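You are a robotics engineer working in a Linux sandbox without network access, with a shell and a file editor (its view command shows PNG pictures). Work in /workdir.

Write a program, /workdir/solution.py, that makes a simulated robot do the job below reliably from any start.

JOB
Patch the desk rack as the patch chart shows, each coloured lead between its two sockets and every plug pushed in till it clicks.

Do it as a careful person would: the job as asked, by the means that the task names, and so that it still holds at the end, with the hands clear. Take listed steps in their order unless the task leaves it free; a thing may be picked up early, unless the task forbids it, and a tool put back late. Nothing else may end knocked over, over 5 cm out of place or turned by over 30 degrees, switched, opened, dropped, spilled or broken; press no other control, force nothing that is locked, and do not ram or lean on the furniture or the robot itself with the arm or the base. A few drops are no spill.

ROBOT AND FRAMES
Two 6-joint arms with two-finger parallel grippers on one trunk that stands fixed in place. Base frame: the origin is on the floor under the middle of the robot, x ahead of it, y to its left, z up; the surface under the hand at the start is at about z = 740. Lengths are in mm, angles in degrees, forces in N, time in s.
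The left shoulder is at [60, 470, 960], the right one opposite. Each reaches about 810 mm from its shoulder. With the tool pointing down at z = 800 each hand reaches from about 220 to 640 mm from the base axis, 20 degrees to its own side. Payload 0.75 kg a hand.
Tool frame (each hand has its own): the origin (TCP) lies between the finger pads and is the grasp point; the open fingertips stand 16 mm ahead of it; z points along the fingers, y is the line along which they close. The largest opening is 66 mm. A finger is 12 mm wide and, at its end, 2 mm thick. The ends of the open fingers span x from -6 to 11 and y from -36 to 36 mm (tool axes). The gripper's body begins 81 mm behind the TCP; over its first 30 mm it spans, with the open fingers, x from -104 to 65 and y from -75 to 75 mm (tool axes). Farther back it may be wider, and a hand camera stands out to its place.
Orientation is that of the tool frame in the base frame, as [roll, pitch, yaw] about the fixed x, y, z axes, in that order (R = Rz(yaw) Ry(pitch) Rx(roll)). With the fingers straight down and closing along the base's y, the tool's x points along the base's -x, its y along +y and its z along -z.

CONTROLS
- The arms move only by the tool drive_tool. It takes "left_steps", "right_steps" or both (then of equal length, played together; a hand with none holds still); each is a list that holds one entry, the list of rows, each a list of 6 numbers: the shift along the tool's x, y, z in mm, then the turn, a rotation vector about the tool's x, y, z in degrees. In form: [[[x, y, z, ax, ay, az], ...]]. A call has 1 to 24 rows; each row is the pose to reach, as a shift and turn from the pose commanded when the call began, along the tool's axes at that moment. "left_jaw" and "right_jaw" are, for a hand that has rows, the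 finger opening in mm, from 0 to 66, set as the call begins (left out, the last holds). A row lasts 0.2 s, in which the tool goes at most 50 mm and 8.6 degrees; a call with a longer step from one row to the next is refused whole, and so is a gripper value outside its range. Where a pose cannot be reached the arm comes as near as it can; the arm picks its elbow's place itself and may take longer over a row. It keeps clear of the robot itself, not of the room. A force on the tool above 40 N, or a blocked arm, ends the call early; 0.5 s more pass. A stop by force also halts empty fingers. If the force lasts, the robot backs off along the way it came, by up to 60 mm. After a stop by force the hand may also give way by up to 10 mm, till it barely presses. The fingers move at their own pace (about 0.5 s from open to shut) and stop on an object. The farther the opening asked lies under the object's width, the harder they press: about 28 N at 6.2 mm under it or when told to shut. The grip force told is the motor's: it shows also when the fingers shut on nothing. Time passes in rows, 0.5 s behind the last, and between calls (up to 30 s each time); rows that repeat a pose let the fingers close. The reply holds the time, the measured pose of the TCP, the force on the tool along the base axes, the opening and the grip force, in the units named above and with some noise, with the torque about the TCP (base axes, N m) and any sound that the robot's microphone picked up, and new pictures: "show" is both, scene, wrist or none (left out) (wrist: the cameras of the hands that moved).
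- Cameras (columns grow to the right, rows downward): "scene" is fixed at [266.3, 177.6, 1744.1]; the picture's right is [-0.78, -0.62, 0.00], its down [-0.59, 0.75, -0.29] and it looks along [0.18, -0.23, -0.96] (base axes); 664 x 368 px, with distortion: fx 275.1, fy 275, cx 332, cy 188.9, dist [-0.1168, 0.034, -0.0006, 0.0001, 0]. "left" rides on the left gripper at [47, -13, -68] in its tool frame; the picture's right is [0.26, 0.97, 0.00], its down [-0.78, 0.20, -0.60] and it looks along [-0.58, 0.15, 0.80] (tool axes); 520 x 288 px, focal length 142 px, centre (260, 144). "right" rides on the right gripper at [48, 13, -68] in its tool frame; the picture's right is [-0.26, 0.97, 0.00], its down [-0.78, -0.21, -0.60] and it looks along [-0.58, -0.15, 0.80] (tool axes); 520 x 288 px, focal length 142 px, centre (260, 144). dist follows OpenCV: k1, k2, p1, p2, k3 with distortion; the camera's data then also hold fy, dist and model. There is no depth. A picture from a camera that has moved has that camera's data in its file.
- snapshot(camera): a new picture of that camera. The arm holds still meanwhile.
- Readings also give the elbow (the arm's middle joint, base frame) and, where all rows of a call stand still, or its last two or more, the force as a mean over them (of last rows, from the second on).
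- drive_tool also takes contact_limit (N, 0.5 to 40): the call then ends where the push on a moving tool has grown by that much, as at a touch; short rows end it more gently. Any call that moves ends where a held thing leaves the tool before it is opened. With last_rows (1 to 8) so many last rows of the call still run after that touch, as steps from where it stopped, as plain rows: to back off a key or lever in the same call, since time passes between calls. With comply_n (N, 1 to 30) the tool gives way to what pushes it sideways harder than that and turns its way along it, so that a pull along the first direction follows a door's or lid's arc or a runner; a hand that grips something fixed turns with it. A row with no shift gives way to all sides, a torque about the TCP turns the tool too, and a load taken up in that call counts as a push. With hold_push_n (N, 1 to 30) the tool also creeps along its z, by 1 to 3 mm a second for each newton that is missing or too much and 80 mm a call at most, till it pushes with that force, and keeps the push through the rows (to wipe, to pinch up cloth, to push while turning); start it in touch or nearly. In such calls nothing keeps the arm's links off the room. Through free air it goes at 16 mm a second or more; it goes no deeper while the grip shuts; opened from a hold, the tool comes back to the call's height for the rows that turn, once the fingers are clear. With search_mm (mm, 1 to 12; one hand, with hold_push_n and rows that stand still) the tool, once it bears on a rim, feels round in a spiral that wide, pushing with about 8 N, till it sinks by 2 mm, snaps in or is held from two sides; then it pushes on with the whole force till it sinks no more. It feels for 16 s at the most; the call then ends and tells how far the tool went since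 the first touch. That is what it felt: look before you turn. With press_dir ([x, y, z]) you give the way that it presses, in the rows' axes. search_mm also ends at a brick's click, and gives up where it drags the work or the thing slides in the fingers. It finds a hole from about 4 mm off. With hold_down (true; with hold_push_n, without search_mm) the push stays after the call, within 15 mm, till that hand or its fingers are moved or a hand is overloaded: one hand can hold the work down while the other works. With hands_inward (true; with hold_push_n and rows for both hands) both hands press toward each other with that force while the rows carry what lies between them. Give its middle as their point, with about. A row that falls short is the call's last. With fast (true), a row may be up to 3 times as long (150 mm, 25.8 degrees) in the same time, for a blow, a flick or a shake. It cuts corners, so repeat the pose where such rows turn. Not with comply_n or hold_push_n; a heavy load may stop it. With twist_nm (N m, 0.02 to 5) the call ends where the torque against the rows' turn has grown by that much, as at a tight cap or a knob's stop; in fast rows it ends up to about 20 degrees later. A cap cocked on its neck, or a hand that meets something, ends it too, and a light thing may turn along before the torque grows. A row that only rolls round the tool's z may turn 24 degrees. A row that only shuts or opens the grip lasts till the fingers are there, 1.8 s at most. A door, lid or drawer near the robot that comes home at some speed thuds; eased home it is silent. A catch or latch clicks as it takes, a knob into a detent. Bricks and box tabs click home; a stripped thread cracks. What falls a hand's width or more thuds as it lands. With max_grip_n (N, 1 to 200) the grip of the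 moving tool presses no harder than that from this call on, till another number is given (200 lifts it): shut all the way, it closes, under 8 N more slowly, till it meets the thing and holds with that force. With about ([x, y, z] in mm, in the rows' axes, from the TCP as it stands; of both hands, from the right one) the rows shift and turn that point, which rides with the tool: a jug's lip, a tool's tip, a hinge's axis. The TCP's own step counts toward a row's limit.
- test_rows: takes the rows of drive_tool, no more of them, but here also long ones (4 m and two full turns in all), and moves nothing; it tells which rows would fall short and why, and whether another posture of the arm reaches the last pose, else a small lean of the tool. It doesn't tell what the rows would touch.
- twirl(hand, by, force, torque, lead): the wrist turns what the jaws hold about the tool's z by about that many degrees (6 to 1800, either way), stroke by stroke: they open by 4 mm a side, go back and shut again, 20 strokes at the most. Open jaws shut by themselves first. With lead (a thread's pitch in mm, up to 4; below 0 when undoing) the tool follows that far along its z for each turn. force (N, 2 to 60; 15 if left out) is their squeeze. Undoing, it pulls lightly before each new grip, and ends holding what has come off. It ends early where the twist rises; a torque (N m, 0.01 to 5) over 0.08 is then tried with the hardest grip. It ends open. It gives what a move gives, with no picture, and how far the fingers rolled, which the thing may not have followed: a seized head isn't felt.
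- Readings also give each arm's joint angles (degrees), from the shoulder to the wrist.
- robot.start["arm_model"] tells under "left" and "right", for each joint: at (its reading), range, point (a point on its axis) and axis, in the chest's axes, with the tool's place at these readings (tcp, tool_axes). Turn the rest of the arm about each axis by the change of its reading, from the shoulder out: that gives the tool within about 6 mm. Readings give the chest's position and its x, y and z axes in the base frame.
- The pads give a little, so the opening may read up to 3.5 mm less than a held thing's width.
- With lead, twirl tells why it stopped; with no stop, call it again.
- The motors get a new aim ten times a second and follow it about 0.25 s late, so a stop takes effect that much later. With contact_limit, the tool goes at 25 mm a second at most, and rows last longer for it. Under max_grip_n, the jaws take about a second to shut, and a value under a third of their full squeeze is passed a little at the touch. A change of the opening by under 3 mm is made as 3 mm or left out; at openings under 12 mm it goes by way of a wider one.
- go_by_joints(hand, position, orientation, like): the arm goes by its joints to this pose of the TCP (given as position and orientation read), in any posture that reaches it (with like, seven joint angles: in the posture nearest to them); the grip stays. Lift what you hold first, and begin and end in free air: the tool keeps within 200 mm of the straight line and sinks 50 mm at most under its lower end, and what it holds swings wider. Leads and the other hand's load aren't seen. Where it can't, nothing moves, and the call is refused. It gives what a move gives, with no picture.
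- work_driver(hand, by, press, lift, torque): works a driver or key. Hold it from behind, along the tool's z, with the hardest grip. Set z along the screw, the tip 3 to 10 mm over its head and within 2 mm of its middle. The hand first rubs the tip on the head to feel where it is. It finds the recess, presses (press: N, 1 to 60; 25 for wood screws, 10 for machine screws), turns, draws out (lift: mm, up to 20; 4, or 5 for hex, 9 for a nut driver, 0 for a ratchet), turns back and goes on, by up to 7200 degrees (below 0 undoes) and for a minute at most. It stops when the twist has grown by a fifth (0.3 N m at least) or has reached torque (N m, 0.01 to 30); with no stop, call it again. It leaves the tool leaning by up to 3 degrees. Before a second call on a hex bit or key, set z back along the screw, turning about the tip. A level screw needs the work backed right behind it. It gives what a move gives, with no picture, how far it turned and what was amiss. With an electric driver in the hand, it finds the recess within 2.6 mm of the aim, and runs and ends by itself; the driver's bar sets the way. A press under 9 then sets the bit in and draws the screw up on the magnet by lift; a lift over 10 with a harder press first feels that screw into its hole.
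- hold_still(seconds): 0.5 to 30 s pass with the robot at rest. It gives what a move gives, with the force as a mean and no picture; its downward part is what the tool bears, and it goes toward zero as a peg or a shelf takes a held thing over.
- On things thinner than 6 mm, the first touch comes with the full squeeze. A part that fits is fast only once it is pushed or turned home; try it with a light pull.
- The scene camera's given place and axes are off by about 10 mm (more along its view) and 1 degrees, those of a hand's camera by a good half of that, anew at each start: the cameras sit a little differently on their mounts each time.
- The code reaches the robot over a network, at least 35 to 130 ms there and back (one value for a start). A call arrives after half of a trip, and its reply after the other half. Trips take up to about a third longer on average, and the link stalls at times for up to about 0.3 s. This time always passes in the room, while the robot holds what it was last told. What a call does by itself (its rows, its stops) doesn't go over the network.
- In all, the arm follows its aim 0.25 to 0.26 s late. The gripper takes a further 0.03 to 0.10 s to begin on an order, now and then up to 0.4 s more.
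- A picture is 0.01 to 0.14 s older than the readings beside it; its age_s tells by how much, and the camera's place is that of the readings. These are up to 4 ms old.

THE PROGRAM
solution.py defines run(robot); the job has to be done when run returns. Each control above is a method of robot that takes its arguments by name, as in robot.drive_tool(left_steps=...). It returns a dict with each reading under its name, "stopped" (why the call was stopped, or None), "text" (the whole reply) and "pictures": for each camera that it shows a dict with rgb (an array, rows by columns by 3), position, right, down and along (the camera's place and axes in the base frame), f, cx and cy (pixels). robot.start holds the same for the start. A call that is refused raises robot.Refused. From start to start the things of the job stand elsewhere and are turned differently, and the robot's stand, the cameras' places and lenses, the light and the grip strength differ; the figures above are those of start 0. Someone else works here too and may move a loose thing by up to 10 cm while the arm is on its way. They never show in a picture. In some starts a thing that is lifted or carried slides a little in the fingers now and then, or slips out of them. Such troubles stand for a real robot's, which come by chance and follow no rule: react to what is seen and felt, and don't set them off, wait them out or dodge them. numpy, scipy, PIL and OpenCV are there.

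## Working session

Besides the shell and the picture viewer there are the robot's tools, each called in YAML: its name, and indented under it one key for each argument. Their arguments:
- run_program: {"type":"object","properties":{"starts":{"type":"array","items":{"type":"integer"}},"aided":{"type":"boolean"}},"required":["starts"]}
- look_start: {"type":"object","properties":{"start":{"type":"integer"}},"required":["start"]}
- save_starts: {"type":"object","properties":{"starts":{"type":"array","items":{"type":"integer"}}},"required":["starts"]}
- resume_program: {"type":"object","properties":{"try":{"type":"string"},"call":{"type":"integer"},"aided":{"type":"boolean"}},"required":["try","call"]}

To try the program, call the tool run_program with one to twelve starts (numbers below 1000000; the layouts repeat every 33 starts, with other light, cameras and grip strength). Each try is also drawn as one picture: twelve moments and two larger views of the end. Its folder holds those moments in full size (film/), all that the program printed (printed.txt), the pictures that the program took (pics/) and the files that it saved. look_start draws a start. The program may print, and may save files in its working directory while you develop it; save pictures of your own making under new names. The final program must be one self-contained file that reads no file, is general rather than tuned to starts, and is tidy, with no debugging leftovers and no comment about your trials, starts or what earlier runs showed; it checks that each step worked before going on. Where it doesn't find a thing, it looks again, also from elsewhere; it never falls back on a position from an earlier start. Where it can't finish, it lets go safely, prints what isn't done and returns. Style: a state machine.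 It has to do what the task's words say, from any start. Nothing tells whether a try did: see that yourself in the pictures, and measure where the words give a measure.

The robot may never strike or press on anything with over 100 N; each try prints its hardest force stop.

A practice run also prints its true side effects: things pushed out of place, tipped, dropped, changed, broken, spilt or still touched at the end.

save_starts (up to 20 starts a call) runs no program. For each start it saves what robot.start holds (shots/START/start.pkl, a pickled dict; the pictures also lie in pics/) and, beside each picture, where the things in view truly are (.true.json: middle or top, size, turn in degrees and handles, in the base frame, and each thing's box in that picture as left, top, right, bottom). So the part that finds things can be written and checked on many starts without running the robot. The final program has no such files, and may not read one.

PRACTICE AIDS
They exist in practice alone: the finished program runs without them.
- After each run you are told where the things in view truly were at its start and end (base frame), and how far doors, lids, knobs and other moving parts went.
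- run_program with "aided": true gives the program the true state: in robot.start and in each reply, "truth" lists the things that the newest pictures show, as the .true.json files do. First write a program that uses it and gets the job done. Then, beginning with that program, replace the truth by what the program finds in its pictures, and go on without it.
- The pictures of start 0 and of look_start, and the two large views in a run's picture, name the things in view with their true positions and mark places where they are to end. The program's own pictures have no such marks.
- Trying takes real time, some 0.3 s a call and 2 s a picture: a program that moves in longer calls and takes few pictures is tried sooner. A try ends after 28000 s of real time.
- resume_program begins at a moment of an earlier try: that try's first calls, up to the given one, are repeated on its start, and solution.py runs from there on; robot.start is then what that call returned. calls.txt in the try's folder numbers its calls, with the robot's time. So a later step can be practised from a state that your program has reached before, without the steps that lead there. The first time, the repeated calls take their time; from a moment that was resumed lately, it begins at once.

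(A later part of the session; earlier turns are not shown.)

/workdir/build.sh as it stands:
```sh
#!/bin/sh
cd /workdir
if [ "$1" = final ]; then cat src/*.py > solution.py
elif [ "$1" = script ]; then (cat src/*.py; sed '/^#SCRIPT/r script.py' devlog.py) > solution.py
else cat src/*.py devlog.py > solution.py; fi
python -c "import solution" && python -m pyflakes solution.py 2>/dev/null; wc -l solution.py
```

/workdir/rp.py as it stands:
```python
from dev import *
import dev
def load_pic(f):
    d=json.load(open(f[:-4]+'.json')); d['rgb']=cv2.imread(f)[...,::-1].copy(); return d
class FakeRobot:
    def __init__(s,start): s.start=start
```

```bash
cd /workdir && ./build.sh && cat src/m_job.py
```

```text
2525 solution.py


# ---------------------------------------------------------------- the job

DESK_HEIGHT = 740.0
CARRY_HEIGHT = 64.0      # of a held plug's axis over the desk
PATIENCE = 9             # setbacks after which a socket is given up
MOST_STATES = 600

# Places of the TCP for looking: x from the rack's face, y from the robot's middle toward the arm's own side,
# height over the desk, then the tool's yaw and lean.
RACK_VIEWS = ((-190, 250, 210, 0, 60), (-110, 70, 150, 0, 50), (-130, 170, 110, 0, 42), (-100, 300, 120, 0, 45),
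              (-130, 130, 190, 0, 55))
CHART_VIEWS = ((0, 150, 305, 0, 88), (-10, 70, 305, 0, 88), (-20, 240, 315, 0, 86), (-50, 130, 330, 0, 85))
DESK_VIEWS = ((-205, 280, 185, -12, 34), (-170, 110, 130, -12, 30), (-250, 300, 200, -12, 22), (-90, 200, 160, 10, 30))
LOOP_VIEWS = [(-185, y, 95, 0, 15) for y in (350, 250, 150, 50)]
ASIDE = (-205, 420, 200, 0, 34)

# Places of the TCP for looking at a plug in its socket: x, y from the socket, the tool's roll, and a cost.
SOCKET_VIEWS = ((-50, 0, 10, 0), (-40, 20, 25, 1), (-65, -20, -10, 1.5), (-60, 40, 35, 2))

# Aims round a socket's middle (y, z), tried one after another while the tip bears on the rim.
AIMS = ((0, 0), (0, 0), (0, -2.2), (0, 2.2), (2.2, 0), (-2.2, 0))


class Job:
    """The state machine: each state is a method that returns the next state, or None at the end."""

    def __init__(self, robot):
        self.robot = robot
        self.arms = [Arm(robot, hand) for hand in HANDS]
        self.scene = Picture(robot.start["pictures"]["scene"])
        self.chart = {}                 # the colour that belongs in each socket
        self.filled = {}                # the colour that is in each socket
        self.doubtful = set()           # those whose plug is to be looked at
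        self.home = set()               # those whose plug was seen to be home since a hand last worked
        self.setbacks = Counter()       # by socket; None counts the others
        self.phantoms = []              # colours and poses of plugs that a closer look didn't bear out
        self.snags = []                 # places where a grip failed
        self.pictures = []              # of the desk, from the latest survey
        self.ends = []                  # how the plugs lie and their leads are wound
        self.unread = []                # pairs of leads of which it isn't known how they are wound
        self.handled = None             # the lead that a hand has worked on since the latest survey
        self.planner = None
        self.arm = self.socket = None   # the arm at work, and the socket that it works for
        self.plug = self.index = None   # the plug that it takes, and which of the ends that is
        self.spot = None                # where to park it if it isn't to go in yet
        self.grip = self.held = None    # the grip on it, and its pose in the tool frame
        self.attempt = None             # the place of a grip that is being tried
        self.roll, self.aims = 0.0, list(AIMS)
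        self.states = self.stops = self.studies = 0

    @property
    def colour(self):
        return self.chart[self.socket]

    def run(self):
        """Go from state to state; a move that is stopped, or a fit that breaks down, leads to recover."""
        state = self.find_rack
        while state and self.states < MOST_STATES + 30:
            self.states += 1
            try:
                state = state()
            except (Interrupted, ValueError, ArithmeticError) as why:
                self.stops += 1
                state = self.setback(f"{state.__name__} ended early: {why}", self.recover)
        self.report()

    def setback(self, why, state):
        """Count and tell what didn't work, and go on with that state."""
        self.setbacks[self.socket] += 1
        print(why if self.socket is None else f"{self.colour} plug for socket {self.socket + 1}: {why}")
        return state

    def report(self):
        missing = [f"{colour} plug in socket {s + 1}" for s, colour in self.chart.items() if s not in self.home]
        if not self.chart:
            print("Not done: nothing is patched, since the rack or its chart wasn't made out.")
        else:
            print("Not done or not confirmed: " + ", ".join(missing) if missing else "All leads are patched.")

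    # ------------------------------------------------------------ getting to know the place

    def travel(self, arm, x, y, z, yaw, lean, jaw=14, show=False):
        place = [x, arm.side * y - arm.errors.origin[1], z]
        arm.go(Pose(place, tool_axes(arm.side * yaw, lean)), jaw=jaw, show=show)

    def view_from(self, arm, view, jaw=14):
        """A picture from one of the places for looking, without the plugs that are in sockets."""
        self.travel(arm, *view, jaw=jaw, show=True)
        picture = arm.look()
        for socket in self.filled:
            mask_plug(picture, in_socket(socket, HOME_DEPTH), True)
        return picture

    def make_room(self, arm, *places):
        """Take the other hand aside if it is near one of these places along the rack."""
        other = self.arms[arm is self.arms[0]]
        if min(other.side * (other.tool.p[1] - y) for y in places) < 230:
            self.travel(other, *ASIDE)

    def find_rack(self):
        """Find the rack in the scene picture."""
        origin = search_rack(self.scene, DESK_HEIGHT)
        cover = np.diag([12, 12, 12, 1, 1, 1]) ** 2
        camera, _, value, _ = track_rack(self.scene, self.scene.pose.shifted(-origin), cover)
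        origin[:2] = (self.scene.pose @ camera.inv()).p[:2]
        for arm in self.arms:
            arm.errors = Errors(arm.kinematics, origin, 20)
        if value > 18:
            return self.calibrate if all(arm.mount for arm in self.arms) else self.find_cameras
        return self.setback("The rack doesn't show in the scene picture.", self.clear_view)

    def clear_view(self):
        """Take the hands out of the scene camera's way."""
        if self.setbacks[None] > 4:
            return None
        for arm in self.arms:
            arm.glide(arm.route(arm.q, arm.kinematics.place(arm.reading.p + arm.side * 60 * Y + 15 * Z, arm.q)))
        self.scene = Picture(self.robot.snapshot(camera="scene")["pictures"]["scene"])
        return self.find_rack

    def find_cameras(self):
        """Find where the hand cameras truly sit from their pictures of the open fingers."""
        for arm in self.arms:
            for shift in (30, 60, 90, None):
                if arm.calibrate_mount() or shift is None:
                    break
                arm.slide(arm.tool.shifted(arm.side * shift * Y), jaw=66, show=True)
        return self.calibrate

    def calibrate(self):
        """Let each arm learn its own errors by looking at the rack from several places."""
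        for arm in self.arms:
            self.travel(arm, -200, 330, 230, 0, 30, jaw=66)
        for arm in self.arms:
            sightings = 0
            for view in RACK_VIEWS:
                if sightings < 3:
                    self.view_from(arm, view)
                    sightings += arm.sees_rack
            self.view_from(arm, DESK_VIEWS[0])
            if sightings < 2:
                return self.setback(f"The {arm.hand} hand's camera doesn't make out the rack.", self.clear_view)
        return self.survey if self.chart else self.read_chart

    def read_chart(self):
        """Look at the chart with one hand after the other, till every dot is clear."""
        odds = 0.0
        for view, arm in product(CHART_VIEWS, self.arms):
            x, y, *rest = view
            odds = odds + read_dots(self.view_from(arm, (x, y + arm.side * arm.errors.origin[1], *rest)))
            self.view_from(arm, DESK_VIEWS[0])
            self.chart = chart_from(odds) or {}
            if self.chart:
                self.planner = Planner(self.arms, self.chart)
                self.ends = separate_leads(sorted(set(self.chart.values())))
                return self.survey
        return self.finish

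    def study_leads(self):
        """Look at the leads' loops from close by, to see which lie on others or are hooked into them."""
        self.studies += 1
        pictures = []
        for arm in self.arms:
            pictures += [self.view_from(arm, view, jaw=66) for view in LOOP_VIEWS]
            self.travel(arm, *DESK_VIEWS[0])
        for leads in self.unread:
            middle = sum(loop_of(lead)[1] for lead in leads) / 2
            pictures.sort(key=lambda picture: abs(picture.camera(70 * Z)[1] - middle))
            for lead, other, marks in zip(leads, leads[::-1], read_marks(pictures + self.pictures, leads)):
                for end, mark in zip((end for end in self.ends if end.colour == lead.colour), marks):
                    end.marks[other.colour] = mark
        return self.survey

    def survey(self):
        """Find the plugs that still lie on the desk and choose the next move."""
        self.arm = self.socket = self.attempt = None
        self.stops = 0
        for arm in self.arms:
            if arm.popped:
                arm.popped, self.doubtful = False, set(self.filled)
        wanted = [s for s in self.chart if s not in self.filled and self.setbacks[s] < PATIENCE]
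        if self.states > MOST_STATES:
            return self.finish
        if self.doubtful or not wanted:
            self.doubtful = self.doubtful or {s for s in set(self.filled) - self.home if self.setbacks[s] < PATIENCE}
            return self.inspect if self.doubtful else self.finish
        before = self.ends
        loose = self.find_all()
        self.unread = close_pairs(loose, stirred(before, self.ends) - {self.handled})
        self.handled = None
        if self.unread and self.studies < 4:
            return self.study_leads
        step = self.planner.first_step(self.ends[:len(loose) + len(self.filled)], wanted)
        if step is None:
            self.setbacks.update(3 * wanted)
            self.phantoms.clear()
            return self.setback("No plug that is still wanted shows on the desk.", self.survey)
        self.index, self.socket, self.spot = step
        self.plug = loose[self.index][1]
        return self.approach if self.choose_grip(self.arms, self.pictures) else self.survey

    def find_all(self):
        """The colours and poses of the loose plugs, from as many views as it takes; they come first among the ends."""
        needed = Counter(colour for socket, colour in self.chart.items() if socket not in self.filled)
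        self.pictures = [self.view_from(arm, DESK_VIEWS[0]) for arm in self.arms]
        for view in DESK_VIEWS[1:] + (None,):
            loose = [(colour, plug) for colour, count in needed.items() for plug in find_loose(
                self.pictures, colour, count, [pose for name, pose in self.phantoms if name == colour])]
            if len(loose) == sum(needed.values()) or view is None:
                break
            for arm in self.arms:
                self.pictures.append(self.view_from(arm, view))
                self.travel(arm, *DESK_VIEWS[0])
        seen = [End(colour, float(plug(-55 * X)[1]), 27 * abs(plug.R[1, 0]), [
            least_costs(plug_grips(arm, self.pictures, colour, plug, self.filled, self.snags)) for arm in self.arms])
            for colour, plug in loose]
        seen += [End(colour, float(SOCKETS[socket, 1]), 0.0, None, socket) for socket, colour in self.filled.items()]
        self.ends = followed(self.ends, seen)
        return loose

    # ------------------------------------------------------------ taking a plug up

    def choose_grip(self, arms, pictures):
        """Settle the grip on the chosen plug, and so the arm. Returns whether there is one."""
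        self.grip = best_grip(arms, pictures, self.colour, self.plug, self.socket, self.spot, self.filled, self.snags)
        if self.grip is None:
            self.snags.append(self.plug(-50 * X))
            self.phantoms.append((self.colour, self.plug))
            return self.setback("there is no room for the hand", False)
        self.arm = self.grip.arm
        return True

    def approach(self):
        """Look at the plug from above it, and settle the grip on what that shows."""
        arm, tool = self.arm, self.plug @ self.grip.pose
        self.attempt = self.plug(-self.grip.behind * X)
        self.make_room(arm, tool.p[1], SOCKETS[self.socket, 1] if self.spot is None else self.spot)
        arm.go(hovering(tool), work=tool, jaw=66, show=True)
        picture = arm.look()
        seen = locate_plug(picture, self.plug, self.colour)
        if seen is None:
            self.phantoms.append((self.colour, self.plug))
            return self.survey
        self.plug, self.handled = resting(seen), self.colour
        if not self.choose_grip([arm], [picture]):
            return self.survey
        return self.drag if self.grip.obstruction >= BURIED else self.grasp

    def drag(self):
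        """Pull a plug out from under what covers it, by a free part of its cable."""
        arm = self.arm
        self.home.clear()
        behind = self.plug(-130 * X)
        views = [Pose([x, behind[1], z], tool_axes(0, 24)) for x, z in ((-200, 110), (-190, 135), (-160, 135))]
        arm.go(min(views, key=lambda view: arm.posture(view)[0] >= HOPELESS), jaw=66, show=True)
        picture = arm.look()
        tool = cable_grip(arm, picture, self.colour, self.plug, self.filled, self.snags)
        if tool is None:
            return self.grasp
        self.setbacks[self.socket] += 1
        self.attempt = tool.p * [1, 1, 0] + PLUG_HEIGHT * Z
        arm.go(tool.shifted(HOVER * Z), tool.shifted(14 * Z), work=tool, jaw=OPENING)
        arm.slide(tool.shifted(-0.7 * Z), pace=4, learn=False)
        arm.relax(jaw=0, rows=6)
        if not 2 < arm.width < 8:
            return self.miss(f"the fingers shut to {arm.width} mm on its cable")
        raised = arm.tool.shifted(2 * Z)
        pull = way_out(arm, picture, tool, self.colour, self.plug, self.filled)
        arm.slide(raised, raised.shifted(pull), pace=6, learn=False)
        return self.withdraw

    def grasp(self):
        """Go down round the plug and shut the fingers."""
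        arm, grip = self.arm, self.grip
        self.home.clear()
        tool = off_desk(self.plug @ grip.pose)
        self.attempt = self.plug(-grip.behind * X)
        arm.go(hovering(tool), tool.shifted(16 * Z), work=tool, jaw=OPENING, show=True)
        picture = arm.look()
        seen, turned = (recognise_plug(picture, way, self.colour, [3, 3, 1.5, 0.1, 2, 3])
                        for way in either_way(self.plug))
        if seen.likeness < max(0.45, turned.likeness - 0.1) or seen.agreeing < 20:
            return self.miss("it isn't where it was")
        plug = resting(seen.plug)
        enough = max(bite(as_held(grip.pose.inv())) - 3 - 0.7 * self.setbacks[self.socket], 1.0)
        for above in (14, 3):
            tool = off_desk(plug @ grip.pose)
            arm.slide(tool.shifted(above * Z), tool, pace=4, learn=False)
            if arm.tool.p[2] > tool.p[2] + 1.0:
                arm.slide(tool.shifted(-0.7 * Z), learn=False)
            picture = arm.look()
            mask_plug(picture, plug, False)
            seen = recognise_plug(picture, plug, self.colour, [2, 2, 1.2, 0.1, 2, 2])
            plug = seen.plug if seen.agreeing > 20 else plug
            held = arm.tool.inv() @ plug
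            if abs(held(-grip.behind * X)[1]) < 6 and bite(as_held(held)) > enough:
                break
            plug = resting(plug)
        else:
            return self.miss("the fingers don't get down round it")
        arm.relax(jaw=0, rows=6)
        if not 10 < arm.width < 14.5:
            return self.miss(f"the fingers shut to {arm.width} mm")
        self.held, self.attempt = as_held(held, centred=True), None
        self.phantoms.clear()
        return self.lift

    def miss(self, why):
        """Give up a grip, and shun its place from now on."""
        self.snags.append(self.attempt)
        return self.setback(why, self.withdraw)

    def lift(self):
        """Take the plug out from under whatever is above it, and up."""
        arm = self.arm
        raised = arm.tool.shifted(4 * Z)
        free = raised.shifted(way_up(arm.tool, self.held, self.filled))
        arm.slide(raised, free, rise=CARRY_HEIGHT - free(self.held(-50 * X))[2], pace=9, show=True)
        picture = arm.look()
        if not self.see_held(picture):
            return self.setback("it isn't in the fingers", self.withdraw)
        self.shed(picture)
        return self.carry if self.spot is None and self.grip.handy else self.lay_down

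    def shed(self, picture):
        """Draw the held plug back from under a lead that has come up on it."""
        arm = self.arm
        plug = arm.tool @ self.held
        covered = covered_length(picture, plug, self.colour, self.grip.behind)
        back = arm.tool.shifted(-(covered + 25) * heading(yaw_of(plug)))
        if covered and arm.posture(back)[0] + crowding(back, self.filled) < HOPELESS:
            arm.slide(back, pace=8)

    def see_held(self, picture):
        """Measure how the plug sits in the fingers. Returns whether it is there."""
        arm = self.arm
        prior = arm.tool @ self.held
        mask_plug(picture, prior, False)
        seen = recognise_plug(picture, prior, self.colour, [3, 0.4, 2, 0.1, 5, 0.7])
        if seen.agreeing < 54:
            wide = recognise_plug(picture, prior, self.colour, [10, 0.6, 4, 0.1, 14, 1.5])
            seen = max(seen, wide, key=lambda sighting: sighting.agreeing)
        if seen.likeness > 0.45 and seen.agreeing > 31:
            self.held = as_held(arm.tool.inv() @ seen.plug)
        return 8 < arm.width < 14.5 and seen.likeness > 0.3

    def note_crossings(self, y):
        """Keep in mind what the held plug goes across on its way to y along the rack."""
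        self.ends = moved(self.ends, self.index, self.ends[self.index]._replace(y=float(y)), True)

    def lay_down(self):
        """Put the plug on a clear part of the desk: at its parking spot, else about where it came from."""
        self.setbacks[self.socket] += 0.5
        y = self.plug(-55 * X)[1] if self.spot is None else self.spot
        self.planner.parked[self.colour].append(y)
        yaw = springing(self.ends, self.index, y)
        tool = free_spot(self.arm, self.pictures, self.colour, self.plug, self.held, y, yaw, self.filled)
        if tool is None:
            return self.put_back
        self.note_crossings(tool(self.held(-55 * X))[1])
        return self.set_down(tool)

    def put_back(self):
        """Put the plug down where it came from."""
        place = level(self.plug)
        return self.set_down(off_desk(place.shifted(min(-25 - place.p[0], 0) * X) @ self.held.inv()))

    def set_down(self, tool):
        """Bring the tool down to a pose on the desk and let go there."""
        arm = self.arm
        self.make_room(arm, tool.p[1])
        arm.go(tool.shifted((CARRY_HEIGHT - PLUG_HEIGHT) * Z), work=tool, pace=20)
        arm.slide(tool.shifted(0.7 * Z), pace=7, learn=False)
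        self.held = None
        arm.relax(jaw=OPENING)
        arm.slide(arm.tool.shifted(3 * Z), learn=False)
        arm.relax(jaw=widest_opening(arm.tool, self.filled), rows=4)
        return self.withdraw

    def withdraw(self):
        """Open the fingers and take the hand up."""
        arm = self.arm
        self.held = None
        if arm.width < OPENING - 3:
            arm.relax(jaw=OPENING, rows=4)
        ways = (-arm.tool.R[:, 2], Z, Z + X / 2)[min(self.stops // 2, 2):]
        clear = min((arm.tool.shifted(30 * way) for way in ways), key=lambda pose: arm.posture(pose)[0] >= HOPELESS)
        arm.slide(clear, rise=95 - clear.p[2], pace=12)
        return self.survey

    # ------------------------------------------------------------ plugging it in

    def goal(self, depth):
        """The tool's pose with the held plug's tip that far into the socket."""
        return in_socket(self.socket, depth, self.roll).shifted(np.r_[0, self.aims[0]]) @ self.held.inv()

    def tip(self):
        """Where the held plug's tip is, from the mouth of its socket."""
        return self.arm.tool(self.held.p) - SOCKETS[self.socket]

    def fits(self):
        """Whether the plug is held so that the hand can push it home."""
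        tool = self.goal(HOME_DEPTH + 1)
        return crowding(tool, set(self.filled) - {self.socket}) + self.arm.posture(tool)[0] < UNFIT

    def carry(self):
        """Bring the plug in front of its socket."""
        arm, socket = self.arm, self.socket
        cost, self.roll = best_roll(arm, self.held, socket, self.filled)
        if cost > min(AWKWARD + 3 + 4 * self.setbacks[socket], UNFIT):
            return self.lay_down
        self.aims = list(AIMS)
        self.note_crossings(SOCKETS[socket, 1])
        above = self.goal(-26).shifted((CARRY_HEIGHT - SOCKETS[socket, 2]) * Z)
        arm.go(above, self.goal(-20), work=self.goal(HOME_DEPTH), pace=20, show=True)
        return self.enter

    def enter(self):
        """Line the tip up with the socket and feed it in."""
        arm = self.arm
        for depth in (-11, -4, None):
            is_there = self.see_held(arm.look())
            if arm.width < 2:
                return self.setback("it has left the fingers", self.withdraw)
            if not (is_there and self.fits()):
                del self.aims[1:]
                return self.back_out
            if depth is not None:
                arm.slide(self.goal(depth), pace=3, show=True)
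        arm.settle(self.goal(-2.5), self.held.p, np.array([0.25, 1, 1]), 0.9)
        arm.slide(self.goal(8), pace=2, learn=False)
        return self.push if self.tip()[0] > 5.2 else self.back_out

    def back_out(self):
        """Draw the plug back, to try the next aim or, when none is left, a new grip."""
        arm = self.arm
        arm.relax()
        arm.slide(arm.tool.shifted(-max(self.tip()[0] + 18, 0) * X), pace=4, show=True, learn=False)
        self.filled.pop(self.socket, None)
        self.doubtful.discard(self.socket)
        if len(self.aims) > 1:
            self.aims.pop(0)
            return self.enter
        arm.slide(arm.tool.shifted(-10 * X), rise=CARRY_HEIGHT - SOCKETS[0, 2])
        return self.setback("it doesn't go in", self.lay_down)

    def push(self):
        """Push harder and harder along the socket's axis till the plug clicks."""
        arm = self.arm
        arm.clicked = False
        self.filled[self.socket] = self.colour
        self.doubtful.add(self.socket)
        for force in (5, 9, 13, 16, 18.5, 21, 23.5, 26, 28, 30, 32):
            arm.press(self.goal(min(self.tip()[0] + 1, HOME_DEPTH + 1)), self.held(-self.grip.behind * X), force)
            depth = self.tip()[0]
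            if arm.clicked or (force >= 18 and depth < 12) or depth > HOME_DEPTH + 3 or arm.force[0] < -32:
                break
        return self.release if arm.clicked or self.tip()[0] > 14 else self.back_out

    def release(self):
        """Let go of the plug and see whether it is home."""
        arm, socket = self.arm, self.socket
        self.held = None
        arm.relax()
        arm.relax(jaw=OPENING, rows=4)
        arm.slide(arm.tool.shifted(-30 * arm.tool.R[:, 2]), pace=8, show=True)
        plug = self.plug_in(arm.look(), socket)
        if arm.clicked and plug and self.is_home(plug, socket):
            self.doubtful.remove(socket)
        return self.withdraw

    # ------------------------------------------------------------ checking and mending

    def plug_in(self, picture, socket):
        """The plug that a picture shows in a socket, however deep, or None."""
        sightings = [recognise_plug(picture, in_socket(socket, depth), self.chart[socket], spread)
                     for depth, spread in ((HOME_DEPTH - 2, [4, 1, 1, 0.1, 1.5, 1.5]), (12, [6, 2, 2, 0.1, 5, 4]))]
        seen = sightings[sightings[1].agreeing > sightings[0].agreeing + 8]
        there = np.linalg.norm(seen.plug.p[1:] - SOCKETS[socket, 1:]) < 9 and seen.plug.p[0] > SOCKETS[socket, 0]
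        return seen.plug if there and seen.likeness > 0.4 and seen.agreeing > 25 else None

    def is_home(self, plug, socket):
        return plug(-40 * X)[0] + 40 - SOCKETS[socket, 0] > HOME_DEPTH - 1.9

    def inspect(self):
        """Look at a plug in its socket: it may be home, want another push, or have come out."""
        socket = self.socket = min(self.doubtful)
        views = [(arm, Pose([x, SOCKETS[socket, 1] + arm.side * aside, 105], tool_axes(0, 30, -arm.side * roll)), cost)
                 for arm, (x, aside, roll, cost) in product(self.arms, SOCKET_VIEWS)]
        for arm, pose, _ in sorted(views, key=lambda view: view[0].posture(view[1])[0] + view[2])[:3]:
            self.arm = arm
            self.make_room(arm, pose.p[1])
            arm.go(pose, jaw=66, show=True)
            plug = self.plug_in(arm.look(), socket)
            if plug:
                break
        self.doubtful.remove(socket)
        if plug is None:
            del self.filled[socket]
            return self.setback("it isn't in its socket", self.survey)
        if not self.is_home(plug, socket):
            self.plug, self.spot = plug, None
            self.index = min((k for k, end in enumerate(self.ends) if end.colour == self.colour),
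                             key=lambda k: abs(self.ends[k].y - SOCKETS[socket, 1]))
            return self.setback("it isn't home", self.regrip if self.setbacks[socket] < PATIENCE else self.survey)
        self.home.add(socket)
        return self.inspect if self.doubtful else self.survey

    def regrip(self):
        """Take a plug that is partly in by the taper at its rear, which can't slip through the fingers."""
        behind, plug = 73.0, self.plug
        held = as_held(grip_pose(behind, 30).inv())
        options = [(*best_roll(arm, held, self.socket, self.filled), arm) for arm in self.arms]
        cost, self.roll, arm = min(options, key=lambda option: option[0])
        if cost >= HOPELESS:
            return self.setback("no hand reaches it", self.survey)
        self.travel(self.arm, *DESK_VIEWS[0])
        self.arm, self.grip = arm, Grip(cost, 0.0, arm, held.inv(), behind, True)
        self.make_room(arm, SOCKETS[self.socket, 1])
        self.home.clear()
        for away in (70, 22, 0):
            tool = Pose(plug.p, rot(unrot(plug.R) * [0, 1, 1]) @ rot(self.roll * X)) @ held.inv()
            if away > 50:
                arm.go(tool.shifted(-away * tool.R[:, 2]), work=tool, jaw=OPENING, show=True)
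            else:
                arm.slide(tool.shifted(-away * tool.R[:, 2]), pace=6, show=True)
            picture = arm.look()
            mask_plug(picture, plug, False)
            plug = self.plug_in(picture, self.socket) or plug
        arm.relax(jaw=0, rows=6)
        if not 8 < arm.width < 14.5:
            return self.setback(f"the fingers shut to {arm.width} mm", self.withdraw)
        self.held, self.aims = as_held(arm.tool.inv() @ plug, centred=True), list(AIMS)
        return self.push

    def recover(self):
        """After a move that ended early: bring a plug that is still held to a safe place, or take the hand up."""
        if self.setbacks[None] > 2 * PATIENCE:
            return None
        if self.arm is None or self.stops > 7:
            return self.survey if self.chart else self.clear_view
        arm = self.arm
        if self.held is None:
            self.snags += [] if self.attempt is None else [self.attempt]
            return self.withdraw
        holding = arm.width > 2 and self.stops < 4
        depth, *aside = self.tip()
        if np.linalg.norm(aside) < 12 and depth > -12:
            return self.back_out if holding and (depth < 14 or self.socket not in self.filled) else self.withdraw
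        return self.put_back if holding else self.withdraw

    def finish(self):
        """Take both hands away from the work."""
        self.arm = self.socket = None
        for arm in self.arms:
            self.travel(arm, *DESK_VIEWS[0])
        return None


def run(robot):
    Job(robot).run()
```

run_program:
  starts: [512,1130,1027,409]
  aided: true

```text
start 512: the program ran to its end; ended at 948 s after 368 calls; force stops 0; side effects: none; picture: runs/027_start512/film.png
truly, at the start (base frame, mm): red patch lead middle [292.0, 71.0, 744.0]; red patch plug middle [418.0, 64.0, 747.0], turned -105.0 degrees; red patch plug middle [405.0, 14.0, 747.0], turned -105.0 degrees; yellow patch lead middle [248.0, 195.0, 744.0]; yellow patch plug middle [369.0, 231.0, 747.0], turned -85.0 degrees; yellow patch plug middle [374.0, 179.0, 747.0], turned -85.0 degrees; blue patch lead middle [292.0, -156.0, 744.0]; blue patch plug middle [420.0, -201.0, 747.0], turned -119.0 degrees; blue patch plug middle [371.0, -246.0, 747.0], turned -123.0 degrees; white patch lead middle [310.0, -178.0, 750.0]; white patch plug middle [356.0, -62.0, 747.0], turned -36.0 degrees; white patch plug middle [428.0, -108.0, 748.0], turned -50.0 degrees; green patch lead middle [311.0, -327.0, 744.0]; green patch plug middle [437.0, -321.0, 747.0], turned -99.0 degrees; green patch plug middle [429.0, -372.0, 747.0], turned -99.0 degrees
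truly, at the end (base frame, mm): red patch lead middle [372.0, 217.0, 763.0]; red patch plug middle [487.0, 184.0, 774.0], turned -90.0 degrees; red patch plug middle [487.0, 250.0, 774.0], turned -89.0 degrees; yellow patch lead middle [373.0, 74.0, 763.0]; yellow patch plug middle [487.0, 40.0, 774.0], turned -91.0 degrees; yellow patch plug middle [487.0, 116.0, 774.0], turned -89.0 degrees; blue patch lead middle [376.0, -123.0, 762.0]; blue patch plug middle [487.0, -11.0, 773.0], turned -88.0 degrees; blue patch plug middle [487.0, -235.0, 774.0], turned -91.0 degrees; white patch lead middle [379.0, -183.0, 767.0]; white patch plug middle [487.0, -61.0, 774.0], turned -88.0 degrees; white patch plug middle [487.0, -303.0, 774.0], turned -91.0 degrees; green patch lead middle [382.0, -240.0, 770.0]; green patch plug middle [487.0, -111.0, 774.0], turned -88.0 degrees; green patch plug middle [487.0, -369.0, 774.0], turned -92.0 degrees
All leads are patched.

start 1130: the program ran to its end; ended at 1253 s after 430 calls; force stops 0; side effects: none; picture: runs/027_start1130/film.png
truly, at the start (base frame, mm): red patch lead middle [335.0, 197.0, 745.0]; red patch plug middle [459.0, 213.0, 747.0], turned -94.0 degrees; red patch plug middle [458.0, 162.0, 747.0], turned -94.0 degrees; yellow patch lead middle [297.0, 282.0, 746.0]; yellow patch plug middle [412.0, 337.0, 747.0], turned -75.0 degrees; yellow patch plug middle [422.0, 288.0, 747.0], turned -76.0 degrees; blue patch lead middle [359.0, -47.0, 745.0]; blue patch plug middle [484.0, -39.0, 747.0], turned -98.0 degrees; blue patch plug middle [479.0, -86.0, 747.0], turned -96.0 degrees; white patch lead middle [347.0, 48.0, 744.0]; white patch plug middle [464.0, 106.0, 747.0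], turned -75.0 degrees; white patch plug middle [468.0, 55.0, 747.0], turned -73.0 degrees; green patch lead middle [318.0, -174.0, 744.0]; green patch plug middle [444.0, -169.0, 747.0], turned -99.0 degrees; green patch plug middle [436.0, -220.0, 747.0], turned -99.0 degrees
truly, at the end (base frame, mm): red patch lead middle [414.0, 317.0, 763.0]; red patch plug middle [537.0, 350.0, 774.0], turned -90.0 degrees; red patch plug middle [537.0, 284.0, 774.0], turned -90.0 degrees; yellow patch lead middle [425.0, 167.0, 762.0]; yellow patch plug middle [537.0, 140.0, 774.0], turned -90.0 degrees; yellow patch plug middle [537.0, 216.0, 774.0], turned -89.0 degrees; blue patch lead middle [426.0, -24.0, 761.0]; blue patch plug middle [537.0, 89.0, 774.0], turned -88.0 degrees; blue patch plug middle [537.0, -135.0, 774.0], turned -91.0 degrees; white patch lead middle [429.0, -78.0, 762.0]; white patch plug middle [537.0, 39.0, 774.0], turned -89.0 degrees; white patch plug middle [537.0, -203.0, 774.0], turned -91.0 degrees; green patch lead middle [432.0, -140.0, 765.0]; green patch plug middle [537.0, -11.0, 774.0], turned -88.0 degrees; green patch plug middle [536.0, -269.0, 774.0], turned -92.0 degrees
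All leads are patched.

start 1027: the program ran to its end; ended at 946 s after 350 calls; force stops 0; side effects: none; picture: runs/027_start1027/film.png
truly, at the start (base frame, mm): red patch lead middle [316.0, 148.0, 746.0]; red patch plug middle [438.0, 170.0, 747.0], turned -92.0 degrees; red patch plug middle [441.0, 114.0, 747.0], turned -94.0 degrees; yellow patch lead middle [337.0, 240.0, 745.0]; yellow patch plug middle [450.0, 295.0, 747.0], turned -76.0 degrees; yellow patch plug middle [460.0, 257.0, 747.0], turned -71.0 degrees; blue patch lead middle [324.0, -90.0, 744.0]; blue patch plug middle [449.0, -110.0, 747.0], turned -111.0 degrees; blue patch plug middle [431.0, -158.0, 747.0], turned -111.0 degrees; white patch lead middle [322.0, 24.0, 744.0]; white patch plug middle [442.0, 64.0, 747.0], turned -84.0 degrees; white patch plug middle [448.0, 12.0, 747.0], turned -83.0 degrees; green patch lead middle [264.0, -271.0, 743.0]; green patch plug middle [389.0, -255.0, 747.0], turned -94.0 degrees; green patch plug middle [385.0, -306.0, 747.0], turned -94.0 degrees
truly, at the end (base frame, mm): red patch lead middle [414.0, 269.0, 761.0]; red patch plug middle [537.0, 300.0, 774.0], turned -90.0 degrees; red patch plug middle [537.0, 234.0, 774.0], turned -90.0 degrees; yellow patch lead middle [414.0, 128.0, 761.0]; yellow patch plug middle [537.0, 166.0, 774.0], turned -90.0 degrees; yellow patch plug middle [537.0, 90.0, 774.0], turned -90.0 degrees; blue patch lead middle [426.0, -75.0, 762.0]; blue patch plug middle [537.0, 39.0, 774.0], turned -88.0 degrees; blue patch plug middle [537.0, -185.0, 774.0], turned -91.0 degrees; white patch lead middle [429.0, -131.0, 762.0]; white patch plug middle [537.0, -11.0, 774.0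], turned -88.0 degrees; white patch plug middle [537.0, -254.0, 774.0], turned -90.0 degrees; green patch lead middle [432.0, -189.0, 766.0]; green patch plug middle [537.0, -61.0, 774.0], turned -88.0 degrees; green patch plug middle [537.0, -319.0, 774.0], turned -92.0 degrees
All leads are patched.

start 409: the program ran to its end; ended at 1121 s after 400 calls; force stops 0; side effects: none; picture: runs/027_start409/film.png
truly, at the start (base frame, mm): red patch lead middle [296.0, 143.0, 744.0]; red patch plug middle [422.0, 159.0, 747.0], turned -94.0 degrees; red patch plug middle [418.0, 108.0, 747.0], turned -94.0 degrees; yellow patch lead middle [326.0, 323.0, 744.0]; yellow patch plug middle [452.0, 326.0, 747.0], turned -100.0 degrees; yellow patch plug middle [443.0, 275.0, 747.0], turned -100.0 degrees; blue patch lead middle [307.0, -138.0, 746.0]; blue patch plug middle [432.0, -113.0, 747.0], turned -91.0 degrees; blue patch plug middle [429.0, -167.0, 747.0], turned -91.0 degrees; white patch lead middle [359.0, 17.0, 744.0]; white patch plug middle [477.0, 61.0, 747.0], turned -82.0 degrees; white patch plug middle [485.0, 9.0, 747.0], turned -82.0 degrees; green patch lead middle [313.0, -234.0, 745.0]; green patch plug middle [437.0, -254.0, 747.0], turned -110.0 degrees; green patch plug middle [420.0, -302.0, 747.0], turned -110.0 degrees
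truly, at the end (base frame, mm): red patch lead middle [414.0, 267.0, 761.0]; red patch plug middle [537.0, 300.0, 774.0], turned -90.0 degrees; red patch plug middle [537.0, 234.0, 774.0], turned -90.0 degrees; yellow patch lead middle [424.0, 121.0, 763.0]; yellow patch plug middle [537.0, 90.0, 774.0], turned -91.0 degrees; yellow patch plug middle [537.0, 165.0, 774.0], turned -89.0 degrees; blue patch lead middle [429.0, -84.0, 762.0]; blue patch plug middle [537.0, 39.0, 773.0], turned -87.0 degrees; blue patch plug middle [537.0, -185.0, 773.0], turned -91.0 degrees; white patch lead middle [430.0, -124.0, 764.0]; white patch plug middle [537.0, -11.0, 774.0], turned -89.0 degrees; white patch plug middle [537.0, -253.0, 774.0], turned -91.0 degrees; green patch lead middle [432.0, -191.0, 767.0]; green patch plug middle [537.0, -61.0, 774.0], turned -88.0 degrees; green patch plug middle [537.0, -319.0, 774.0], turned -92.0 degrees
All leads are patched.
```

```bash
cd /workdir && head -c 1500 runs/026_start512/calls.txt; echo; ls runs/026_start512/pics | grep png | tr '\n' ' ' | head -c 4500; echo; cat runs/026_start512/pics/$(ls runs/026_start512/pics | grep json | tail -1); cat lg.py; grep -E "APPROACH|plan|LAY|FAIL|loose|DRAG" runs/027_start512/dev.txt | cut -c1-220
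```

```text
1 5.9 s drive_tool
2 7.9 s drive_tool
3 13.3 s drive_tool
4 18.9 s drive_tool
5 22.5 s drive_tool
6 26.3 s drive_tool
7 28.7 s drive_tool
8 32.0 s drive_tool
9 35.7 s drive_tool
10 40.0 s drive_tool
11 42.5 s drive_tool
12 45.5 s drive_tool
13 49.2 s drive_tool
14 53.4 s drive_tool
15 57.5 s drive_tool
16 61.9 s drive_tool
17 63.4 s drive_tool
18 65.0 s drive_tool
19 75.5 s drive_tool
20 77.9 s drive_tool
21 80.2 s drive_tool
22 82.7 s drive_tool
23 86.0 s drive_tool
24 88.4 s drive_tool
25 90.7 s drive_tool
26 93.0 s drive_tool
27 95.4 s drive_tool
28 98.9 s drive_tool
29 104.3 s drive_tool
30 105.8 s drive_tool
31 124.1 s drive_tool
32 127.4 s drive_tool
33 130.2 s drive_tool
34 132.1 s drive_tool
35 132.9 s drive_tool
36 134.8 s drive_tool
37 138.2 s drive_tool
38 141.6 s drive_tool
39 144.9 s drive_tool
40 146.1 s drive_tool
41 147.9 s drive_tool
42 149.3 s drive_tool
43 152.6 s drive_tool
44 155.8 s drive_tool
45 157.3 s drive_tool
46 171.1 s drive_tool
47 174.6 s drive_tool
48 177.3 s drive_tool
49 178.2 s drive_tool
50 180.1 s drive_tool
51 183.3 s drive_tool
52 186.5 s drive_tool
53 189.8 s drive_tool
54 191.0 s drive_tool
55 192.4 s drive_tool
56 193.8 s drive_tool
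57 196.8 s drive_tool
58 199.5 s drive_tool
59 201.0 s drive_tool
60 214.2 s drive_tool
61 217.5 s drive_tool
62 220.0 s drive_tool
63 220.8 s drive_tool
64 222.8 s drive_tool
65 226.0 s drive_tool
66 230.1 s drive_tool
67 232.2 s drive_tool
68 234.5 s drive_tool
69 236.1 s drive_tool
70 238.5 s drive_tool
000_left.png 000_right.png 000_scene.png 008_left.png 009_left.png 011_left.png 012_left.png 014_right.png 015_right.png 017_right.png 018_right.png 020_left.png 021_left.png 023_right.png 024_right.png 026_left.png 027_right.png 028_left.png 030_left.png 031_left.png 032_left.png 035_right.png 037_right.png 038_right.png 039_right.png 042_left.png 044_right.png 045_left.png 047_left.png 051_left.png 053_left.png 062_left.png 063_right.png 065_left.png 067_left.png 069_left.png 071_left.png 080_left.png 081_right.png 082_left.png 084_left.png 086_left.png 088_left.png 090_left.png 091_left.png 092_left.png 104_left.png 107_left.png 108_right.png 109_left.png 111_left.png 114_left.png 116_left.png 117_left.png 119_left.png 120_left.png 132_left.png 134_left.png 135_right.png 136_right.png 138_right.png 141_right.png 143_right.png 144_right.png 145_right.png 147_right.png 159_right.png 162_left.png 163_right.png 164_right.png 165_right.png 168_right.png 170_right.png 171_right.png 172_right.png 173_right.png 184_right.png 186_left.png 187_right.png 188_right.png 190_right.png 193_right.png 195_right.png 196_right.png 197_right.png 198_right.png 211_right.png 213_left.png 214_right.png 216_right.png 217_right.png 219_right.png 221_right.png 222_right.png 223_right.png 225_right.png 236_right.png 238_left.png 239_right.png 240_left.png 242_left.png 245_left.png 247_left.png 254_left.png 256_right.png 258_left.png 259_left.png 262_left.png 264_left.png 265_left.png 266_left.png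 268_left.png 278_left.png 280_left.png 281_right.png 282_right.png 284_right.png 291_left.png 292_right.png 293_right.png 295_left.png 296_right.png 297_right.png 298_left.png 299_right.png 300_right.png 301_left.png 302_right.png 303_right.png 305_left.png 306_right.png 307_right.png 308_left.png 309_right.png 310_left.png 311_right.png 312_right.png 313_left.png 314_right.png 316_right.png 317_left.png 318_right.png 319_right.png 320_right.png 326_left.png 327_right.png 329_left.png 331_right.png 333_right.png 334_left.png 335_right.png 336_left.png 337_right.png 338_left.png 340_right.png 341_right.png 342_right.png 348_left.png 349_right.png 350_right.png 351_left.png 352_right.png 354_left.png 356_right.png 358_right.png 359_right.png 366_left.png 368_right.png 369_left.png 370_left.png 373_left.png 375_left.png 376_left.png 377_left.png 378_left.png 390_left.png 393_left.png 394_right.png 395_left.png 396_left.png 399_left.png 401_left.png 402_left.png 403_left.png 404_left.png 411_left.png 412_left.png 413_left.png 419_left.png 420_left.png 421_left.png 428_left.png 429_left.png 430_left.png 442_left.png 444_left.png 445_left.png 447_left.png 449_right.png 451_left.png 453_right.png 454_right.png 455_right.png 456_right.png 
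{"position": [476.2, -444.9, 916.9], "right": [-0.2476, -0.8041, -0.5406], "down": [-0.9659, 0.1612, 0.2027], "along": [-0.0759, 0.5723, -0.8165], "f": 141.5, "cx": 260.0, "cy": 144.0, "age_s": 0.049}from rp import *
def load(run):
    L=pickle.load(open(glob.glob(f'runs/{run}*/log.pkl')[0] if '_' in run else run,'rb')) if not run.endswith('pkl') else pickle.load(open(run,'rb'))
    return L
def loadrun(n,s): return pickle.load(open(f'runs/{n:03d}_start{s}/log.pkl','rb'))
def looks(L): return {e['n']:e for e in L if e['kind']=='look'}
def pic_of(e,hide=False):
    p=Picture(e['pics']); p.block_fingers(Pose(*e['mount'])); p.camera=Pose(*e['camera']); p.n=e['n']
    if hide:
        for s in e['seated']: mask_plug(p,in_socket(s,HOME_DEPTH),True)
    return p
def label(im,t): cv2.putText(im,str(t),(4,14),0,.5,(0,0,0),3);cv2.putText(im,str(t),(4,14),0,.5,(255,255,255),1); return im
def show(L,ns,cols=3,s=1.0,crop=None,marks=True):
    K=looks(L); ims=[]
    for n in ns:
        e=K[n]; p=pic_of(e); im=bgr(p,s)
        F=[f for f in L if f['kind']=='plug' and f['n']==n]
        if F and marks: dots(im,plug_pixels(p,Pose(*F[0]['plug']),*PLUG_EDGES[:3]),s,r=.7)
        if crop: im=im[int(crop[1]*s):int(crop[3]*s),int(crop[0]*s):int(crop[2]*s)].copy()
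        ims.append(label(im,f"{n} {e['state']} {e['rep']['time']}"))
    mont(ims,cols)
if __name__=='__main__':
    a=sys.argv; show(loadrun(int(a[1]),int(a[2])),eval('['+a[3]+']'),int(a[4]),float(a[5]),eval(a[6]) if len(a)>6 else None)
  loose [13, 14] r(-62,64,-15) r(-49,116,-15) y(-96,297,7) y(-92,241,3) b(-50,-159,-28) b(-100,-208,-33) w(-124,32,53) w(-45,-20,40) g(-36,-316,-7) g(-28,-266,-8)
  loose [23, 24] r(-49,114,-14) r(-62,65,-14) y(-97,293,4) y(-92,242,4) b(-100,-207,-32) b(-50,-159,-28) w(-44,-21,38) w(-125,32,54) g(-28,-267,-9) g(-36,-318,-9)
  plan [] 19.1 y290~416 y238~366 r128>2 r78>1 y238>3 y290>4 b-178>9 b-133>5 w-55~-122 w-12>6 g-309>11 g-258>7 w-55>10
106.1 APPROACH left yellow->3 cost 0.11 obs 0.00 behind 42 spot 416 at [-96.51 293.24] yaw 4
138.1 LAY_DOWN 
  loose [29, 30] r(-49,114,-14) r(-62,63,-16) y(-36,431,18) y(-85,222,-31) b(-100,-207,-32) b(-50,-159,-28) w(-44,-21,39) w(-124,32,53) g(-28,-267,-9) g(-36,-317,-8)
  plan [] 17.1 y250~366 r128>2 r78>1 y250>3 y414>4 b-178>9 b-133>5 w-55~-122 w-12>6 g-309>11 g-258>7 w-55>10
157.2 APPROACH left yellow->3 cost 0.77 obs 0.00 behind 42 spot 366 at [-84.76 222.29] yaw -31
185.3 LAY_DOWN 
  loose [35, 36] r(-62,65,-14) r(-49,111,-18) y(-36,425,7) y(-30,369,3) b(-51,-162,-31) b(-100,-208,-32) w(-44,-20,38) w(-124,32,53) g(-36,-318,-10) g(-27,-267,-9)
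  plan [] 15.4 r128>2 r78>1 b-178>9 b-133>5 w-55~-122 w-12>6 g-309>11 g-259>7 y367>3 y418>4 w-55>10
203.3 APPROACH left red->2 cost 0.01 obs 0.00 behind 42 spot None at [-48.73 111.49] yaw -18
  loose [45, 46] r(-70,52,-46) y(-29,369,2) y(-36,425,7) b(-50,-160,-29) b(-101,-208,-33) w(-124,32,53) w(-44,-21,38) g(-28,-267,-10) g(-36,-319,-9)
  plan [] 14.4 r92>1 b-178>9 b-134>5 w-55~-122 w-12>6 g-310>11 g-258>7 y366>3 y419>4 w-55>10
261.9 APPROACH left red->1 cost 0.17 obs 0.00 behind 42 spot None at [-70.12  51.98] yaw -46
  loose [55, 56] y(-29,368,2) y(-36,425,7) b(-50,-160,-28) b(-101,-208,-33) w(-45,-20,39) w(-124,31,53) g(-37,-319,-10) g(-28,-268,-10)
  plan [] 13.9 b-178>9 b-134>5 w-55~-122 w-12>6 g-310>11 g-259>7 y366>3 y418>4 w-55>10
323.4 APPROACH right blue->9 cost 0.02 obs 0.00 behind 42 spot None at [-100.51 -208.05] yaw -33
  loose [65, 66] y(-36,425,7) y(-30,369,3) b(-22,-114,-1) w(-47,-9,60) w(-135,29,73) g(-37,-319,-10) g(-28,-267,-9)
  plan [] 18.3 b-113>5 w-57~-105 w-24>6 g-310>11 g-258>7 w-57>10 y366>3 y418>4
378.9 APPROACH right blue->5 cost 2.12 obs 2.09 behind 42 spot None at [ -22.2  -113.85] yaw -1
  loose [75, 76] y(-36,425,7) y(-29,370,3) w(-108,154,72) w(-31,133,80) g(-36,-317,-8) g(-28,-267,-9)
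  loose [85, 86] y(-36,425,7) y(-29,369,3) w(-109,154,73) w(-30,132,80) g(-37,-318,-9) g(-28,-266,-8)
  plan [] 59.3 w78~-72 w102~-22 y366>3 y419>4 g-309~-365 g-258>11 w102>6 w78>10 g-309>7
474.1 APPROACH right white->6 cost 9.40 obs 7.50 behind 42 spot -72 at [-29.82 132.24] yaw 80
484.2 DRAG right white->6 cost 11.06 obs 7.50 behind 57 spot -72 at [-25.01 139.48] yaw 61
518.4 LAY_DOWN 
  loose [93, 94] y(-36,425,7) y(-30,369,2) w(-32,-83,-17) w(-92,146,42) g(-36,-318,-9) g(-28,-268,-9)
  plan [bw=2] 10.5 w109>6 y367>3 y418>4 w-67~-105 g-309>11 g-259>7 w-67>10
539.0 APPROACH right white->6 cost 0.00 obs 0.00 behind 42 spot None at [-92.25 145.6 ] yaw 42
  loose [103, 104] y(-30,368,2) y(-35,425,6) g(-37,-319,-10) g(-28,-266,-8) w(-17,-89,-17)
  plan [] 10.0 y367>3 y419>4 w-73~-105 g-309>11 g-258>7 w-73>10
598.0 APPROACH left yellow->3 cost 0.39 obs 0.00 behind 42 spot None at [-29.75 368.45] yaw 2
  loose [113, 114] y(-79,387,50) g(-28,-267,-10) g(-36,-316,-7) w(-17,-89,-18)
  plan [] 11.9 y344>4 w-73~-105 g-309>11 g-258>7 w-73>10
658.9 APPROACH left yellow->4 cost 0.01 obs 0.00 behind 42 spot None at [-78.66 386.56] yaw 50
  loose [123, 124] g(-28,-267,-9) g(-36,-319,-9) w(-17,-89,-17)
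  plan [] 6.0 w-73~-105 g-310>11 g-258>7 w-73>10
710.4 APPROACH right white->10 cost 0.01 obs 0.00 behind 42 spot -105 at [-17.07 -89.39] yaw -17
729.6 LAY_DOWN 
  loose [129, 130] g(-28,-267,-9) g(-36,-318,-9) w(-34,-127,-26)
  plan [] 3.4 g-310>11 g-258>7 w-103>10
747.2 APPROACH right green->11 cost 0.58 obs 0.00 behind 42 spot None at [ -36.03 -318.05] yaw -9
  loose [139, 140] g(-13,-251,3) w(-35,-128,-26)
  plan [] 2.9 g-254>7 w-103>10
797.1 APPROACH right green->7 cost 0.59 obs 0.00 behind 42 spot None at [ -12.86 -250.84] yaw 3
  loose [149, 150] w(-35,-128,-26)
  plan [bg=2 gw=2] 1.9 w-104>10
849.9 APPROACH right white->10 cost 0.01 obs 0.00 behind 42 spot None at [ -34.71 -127.92] yaw -26
```

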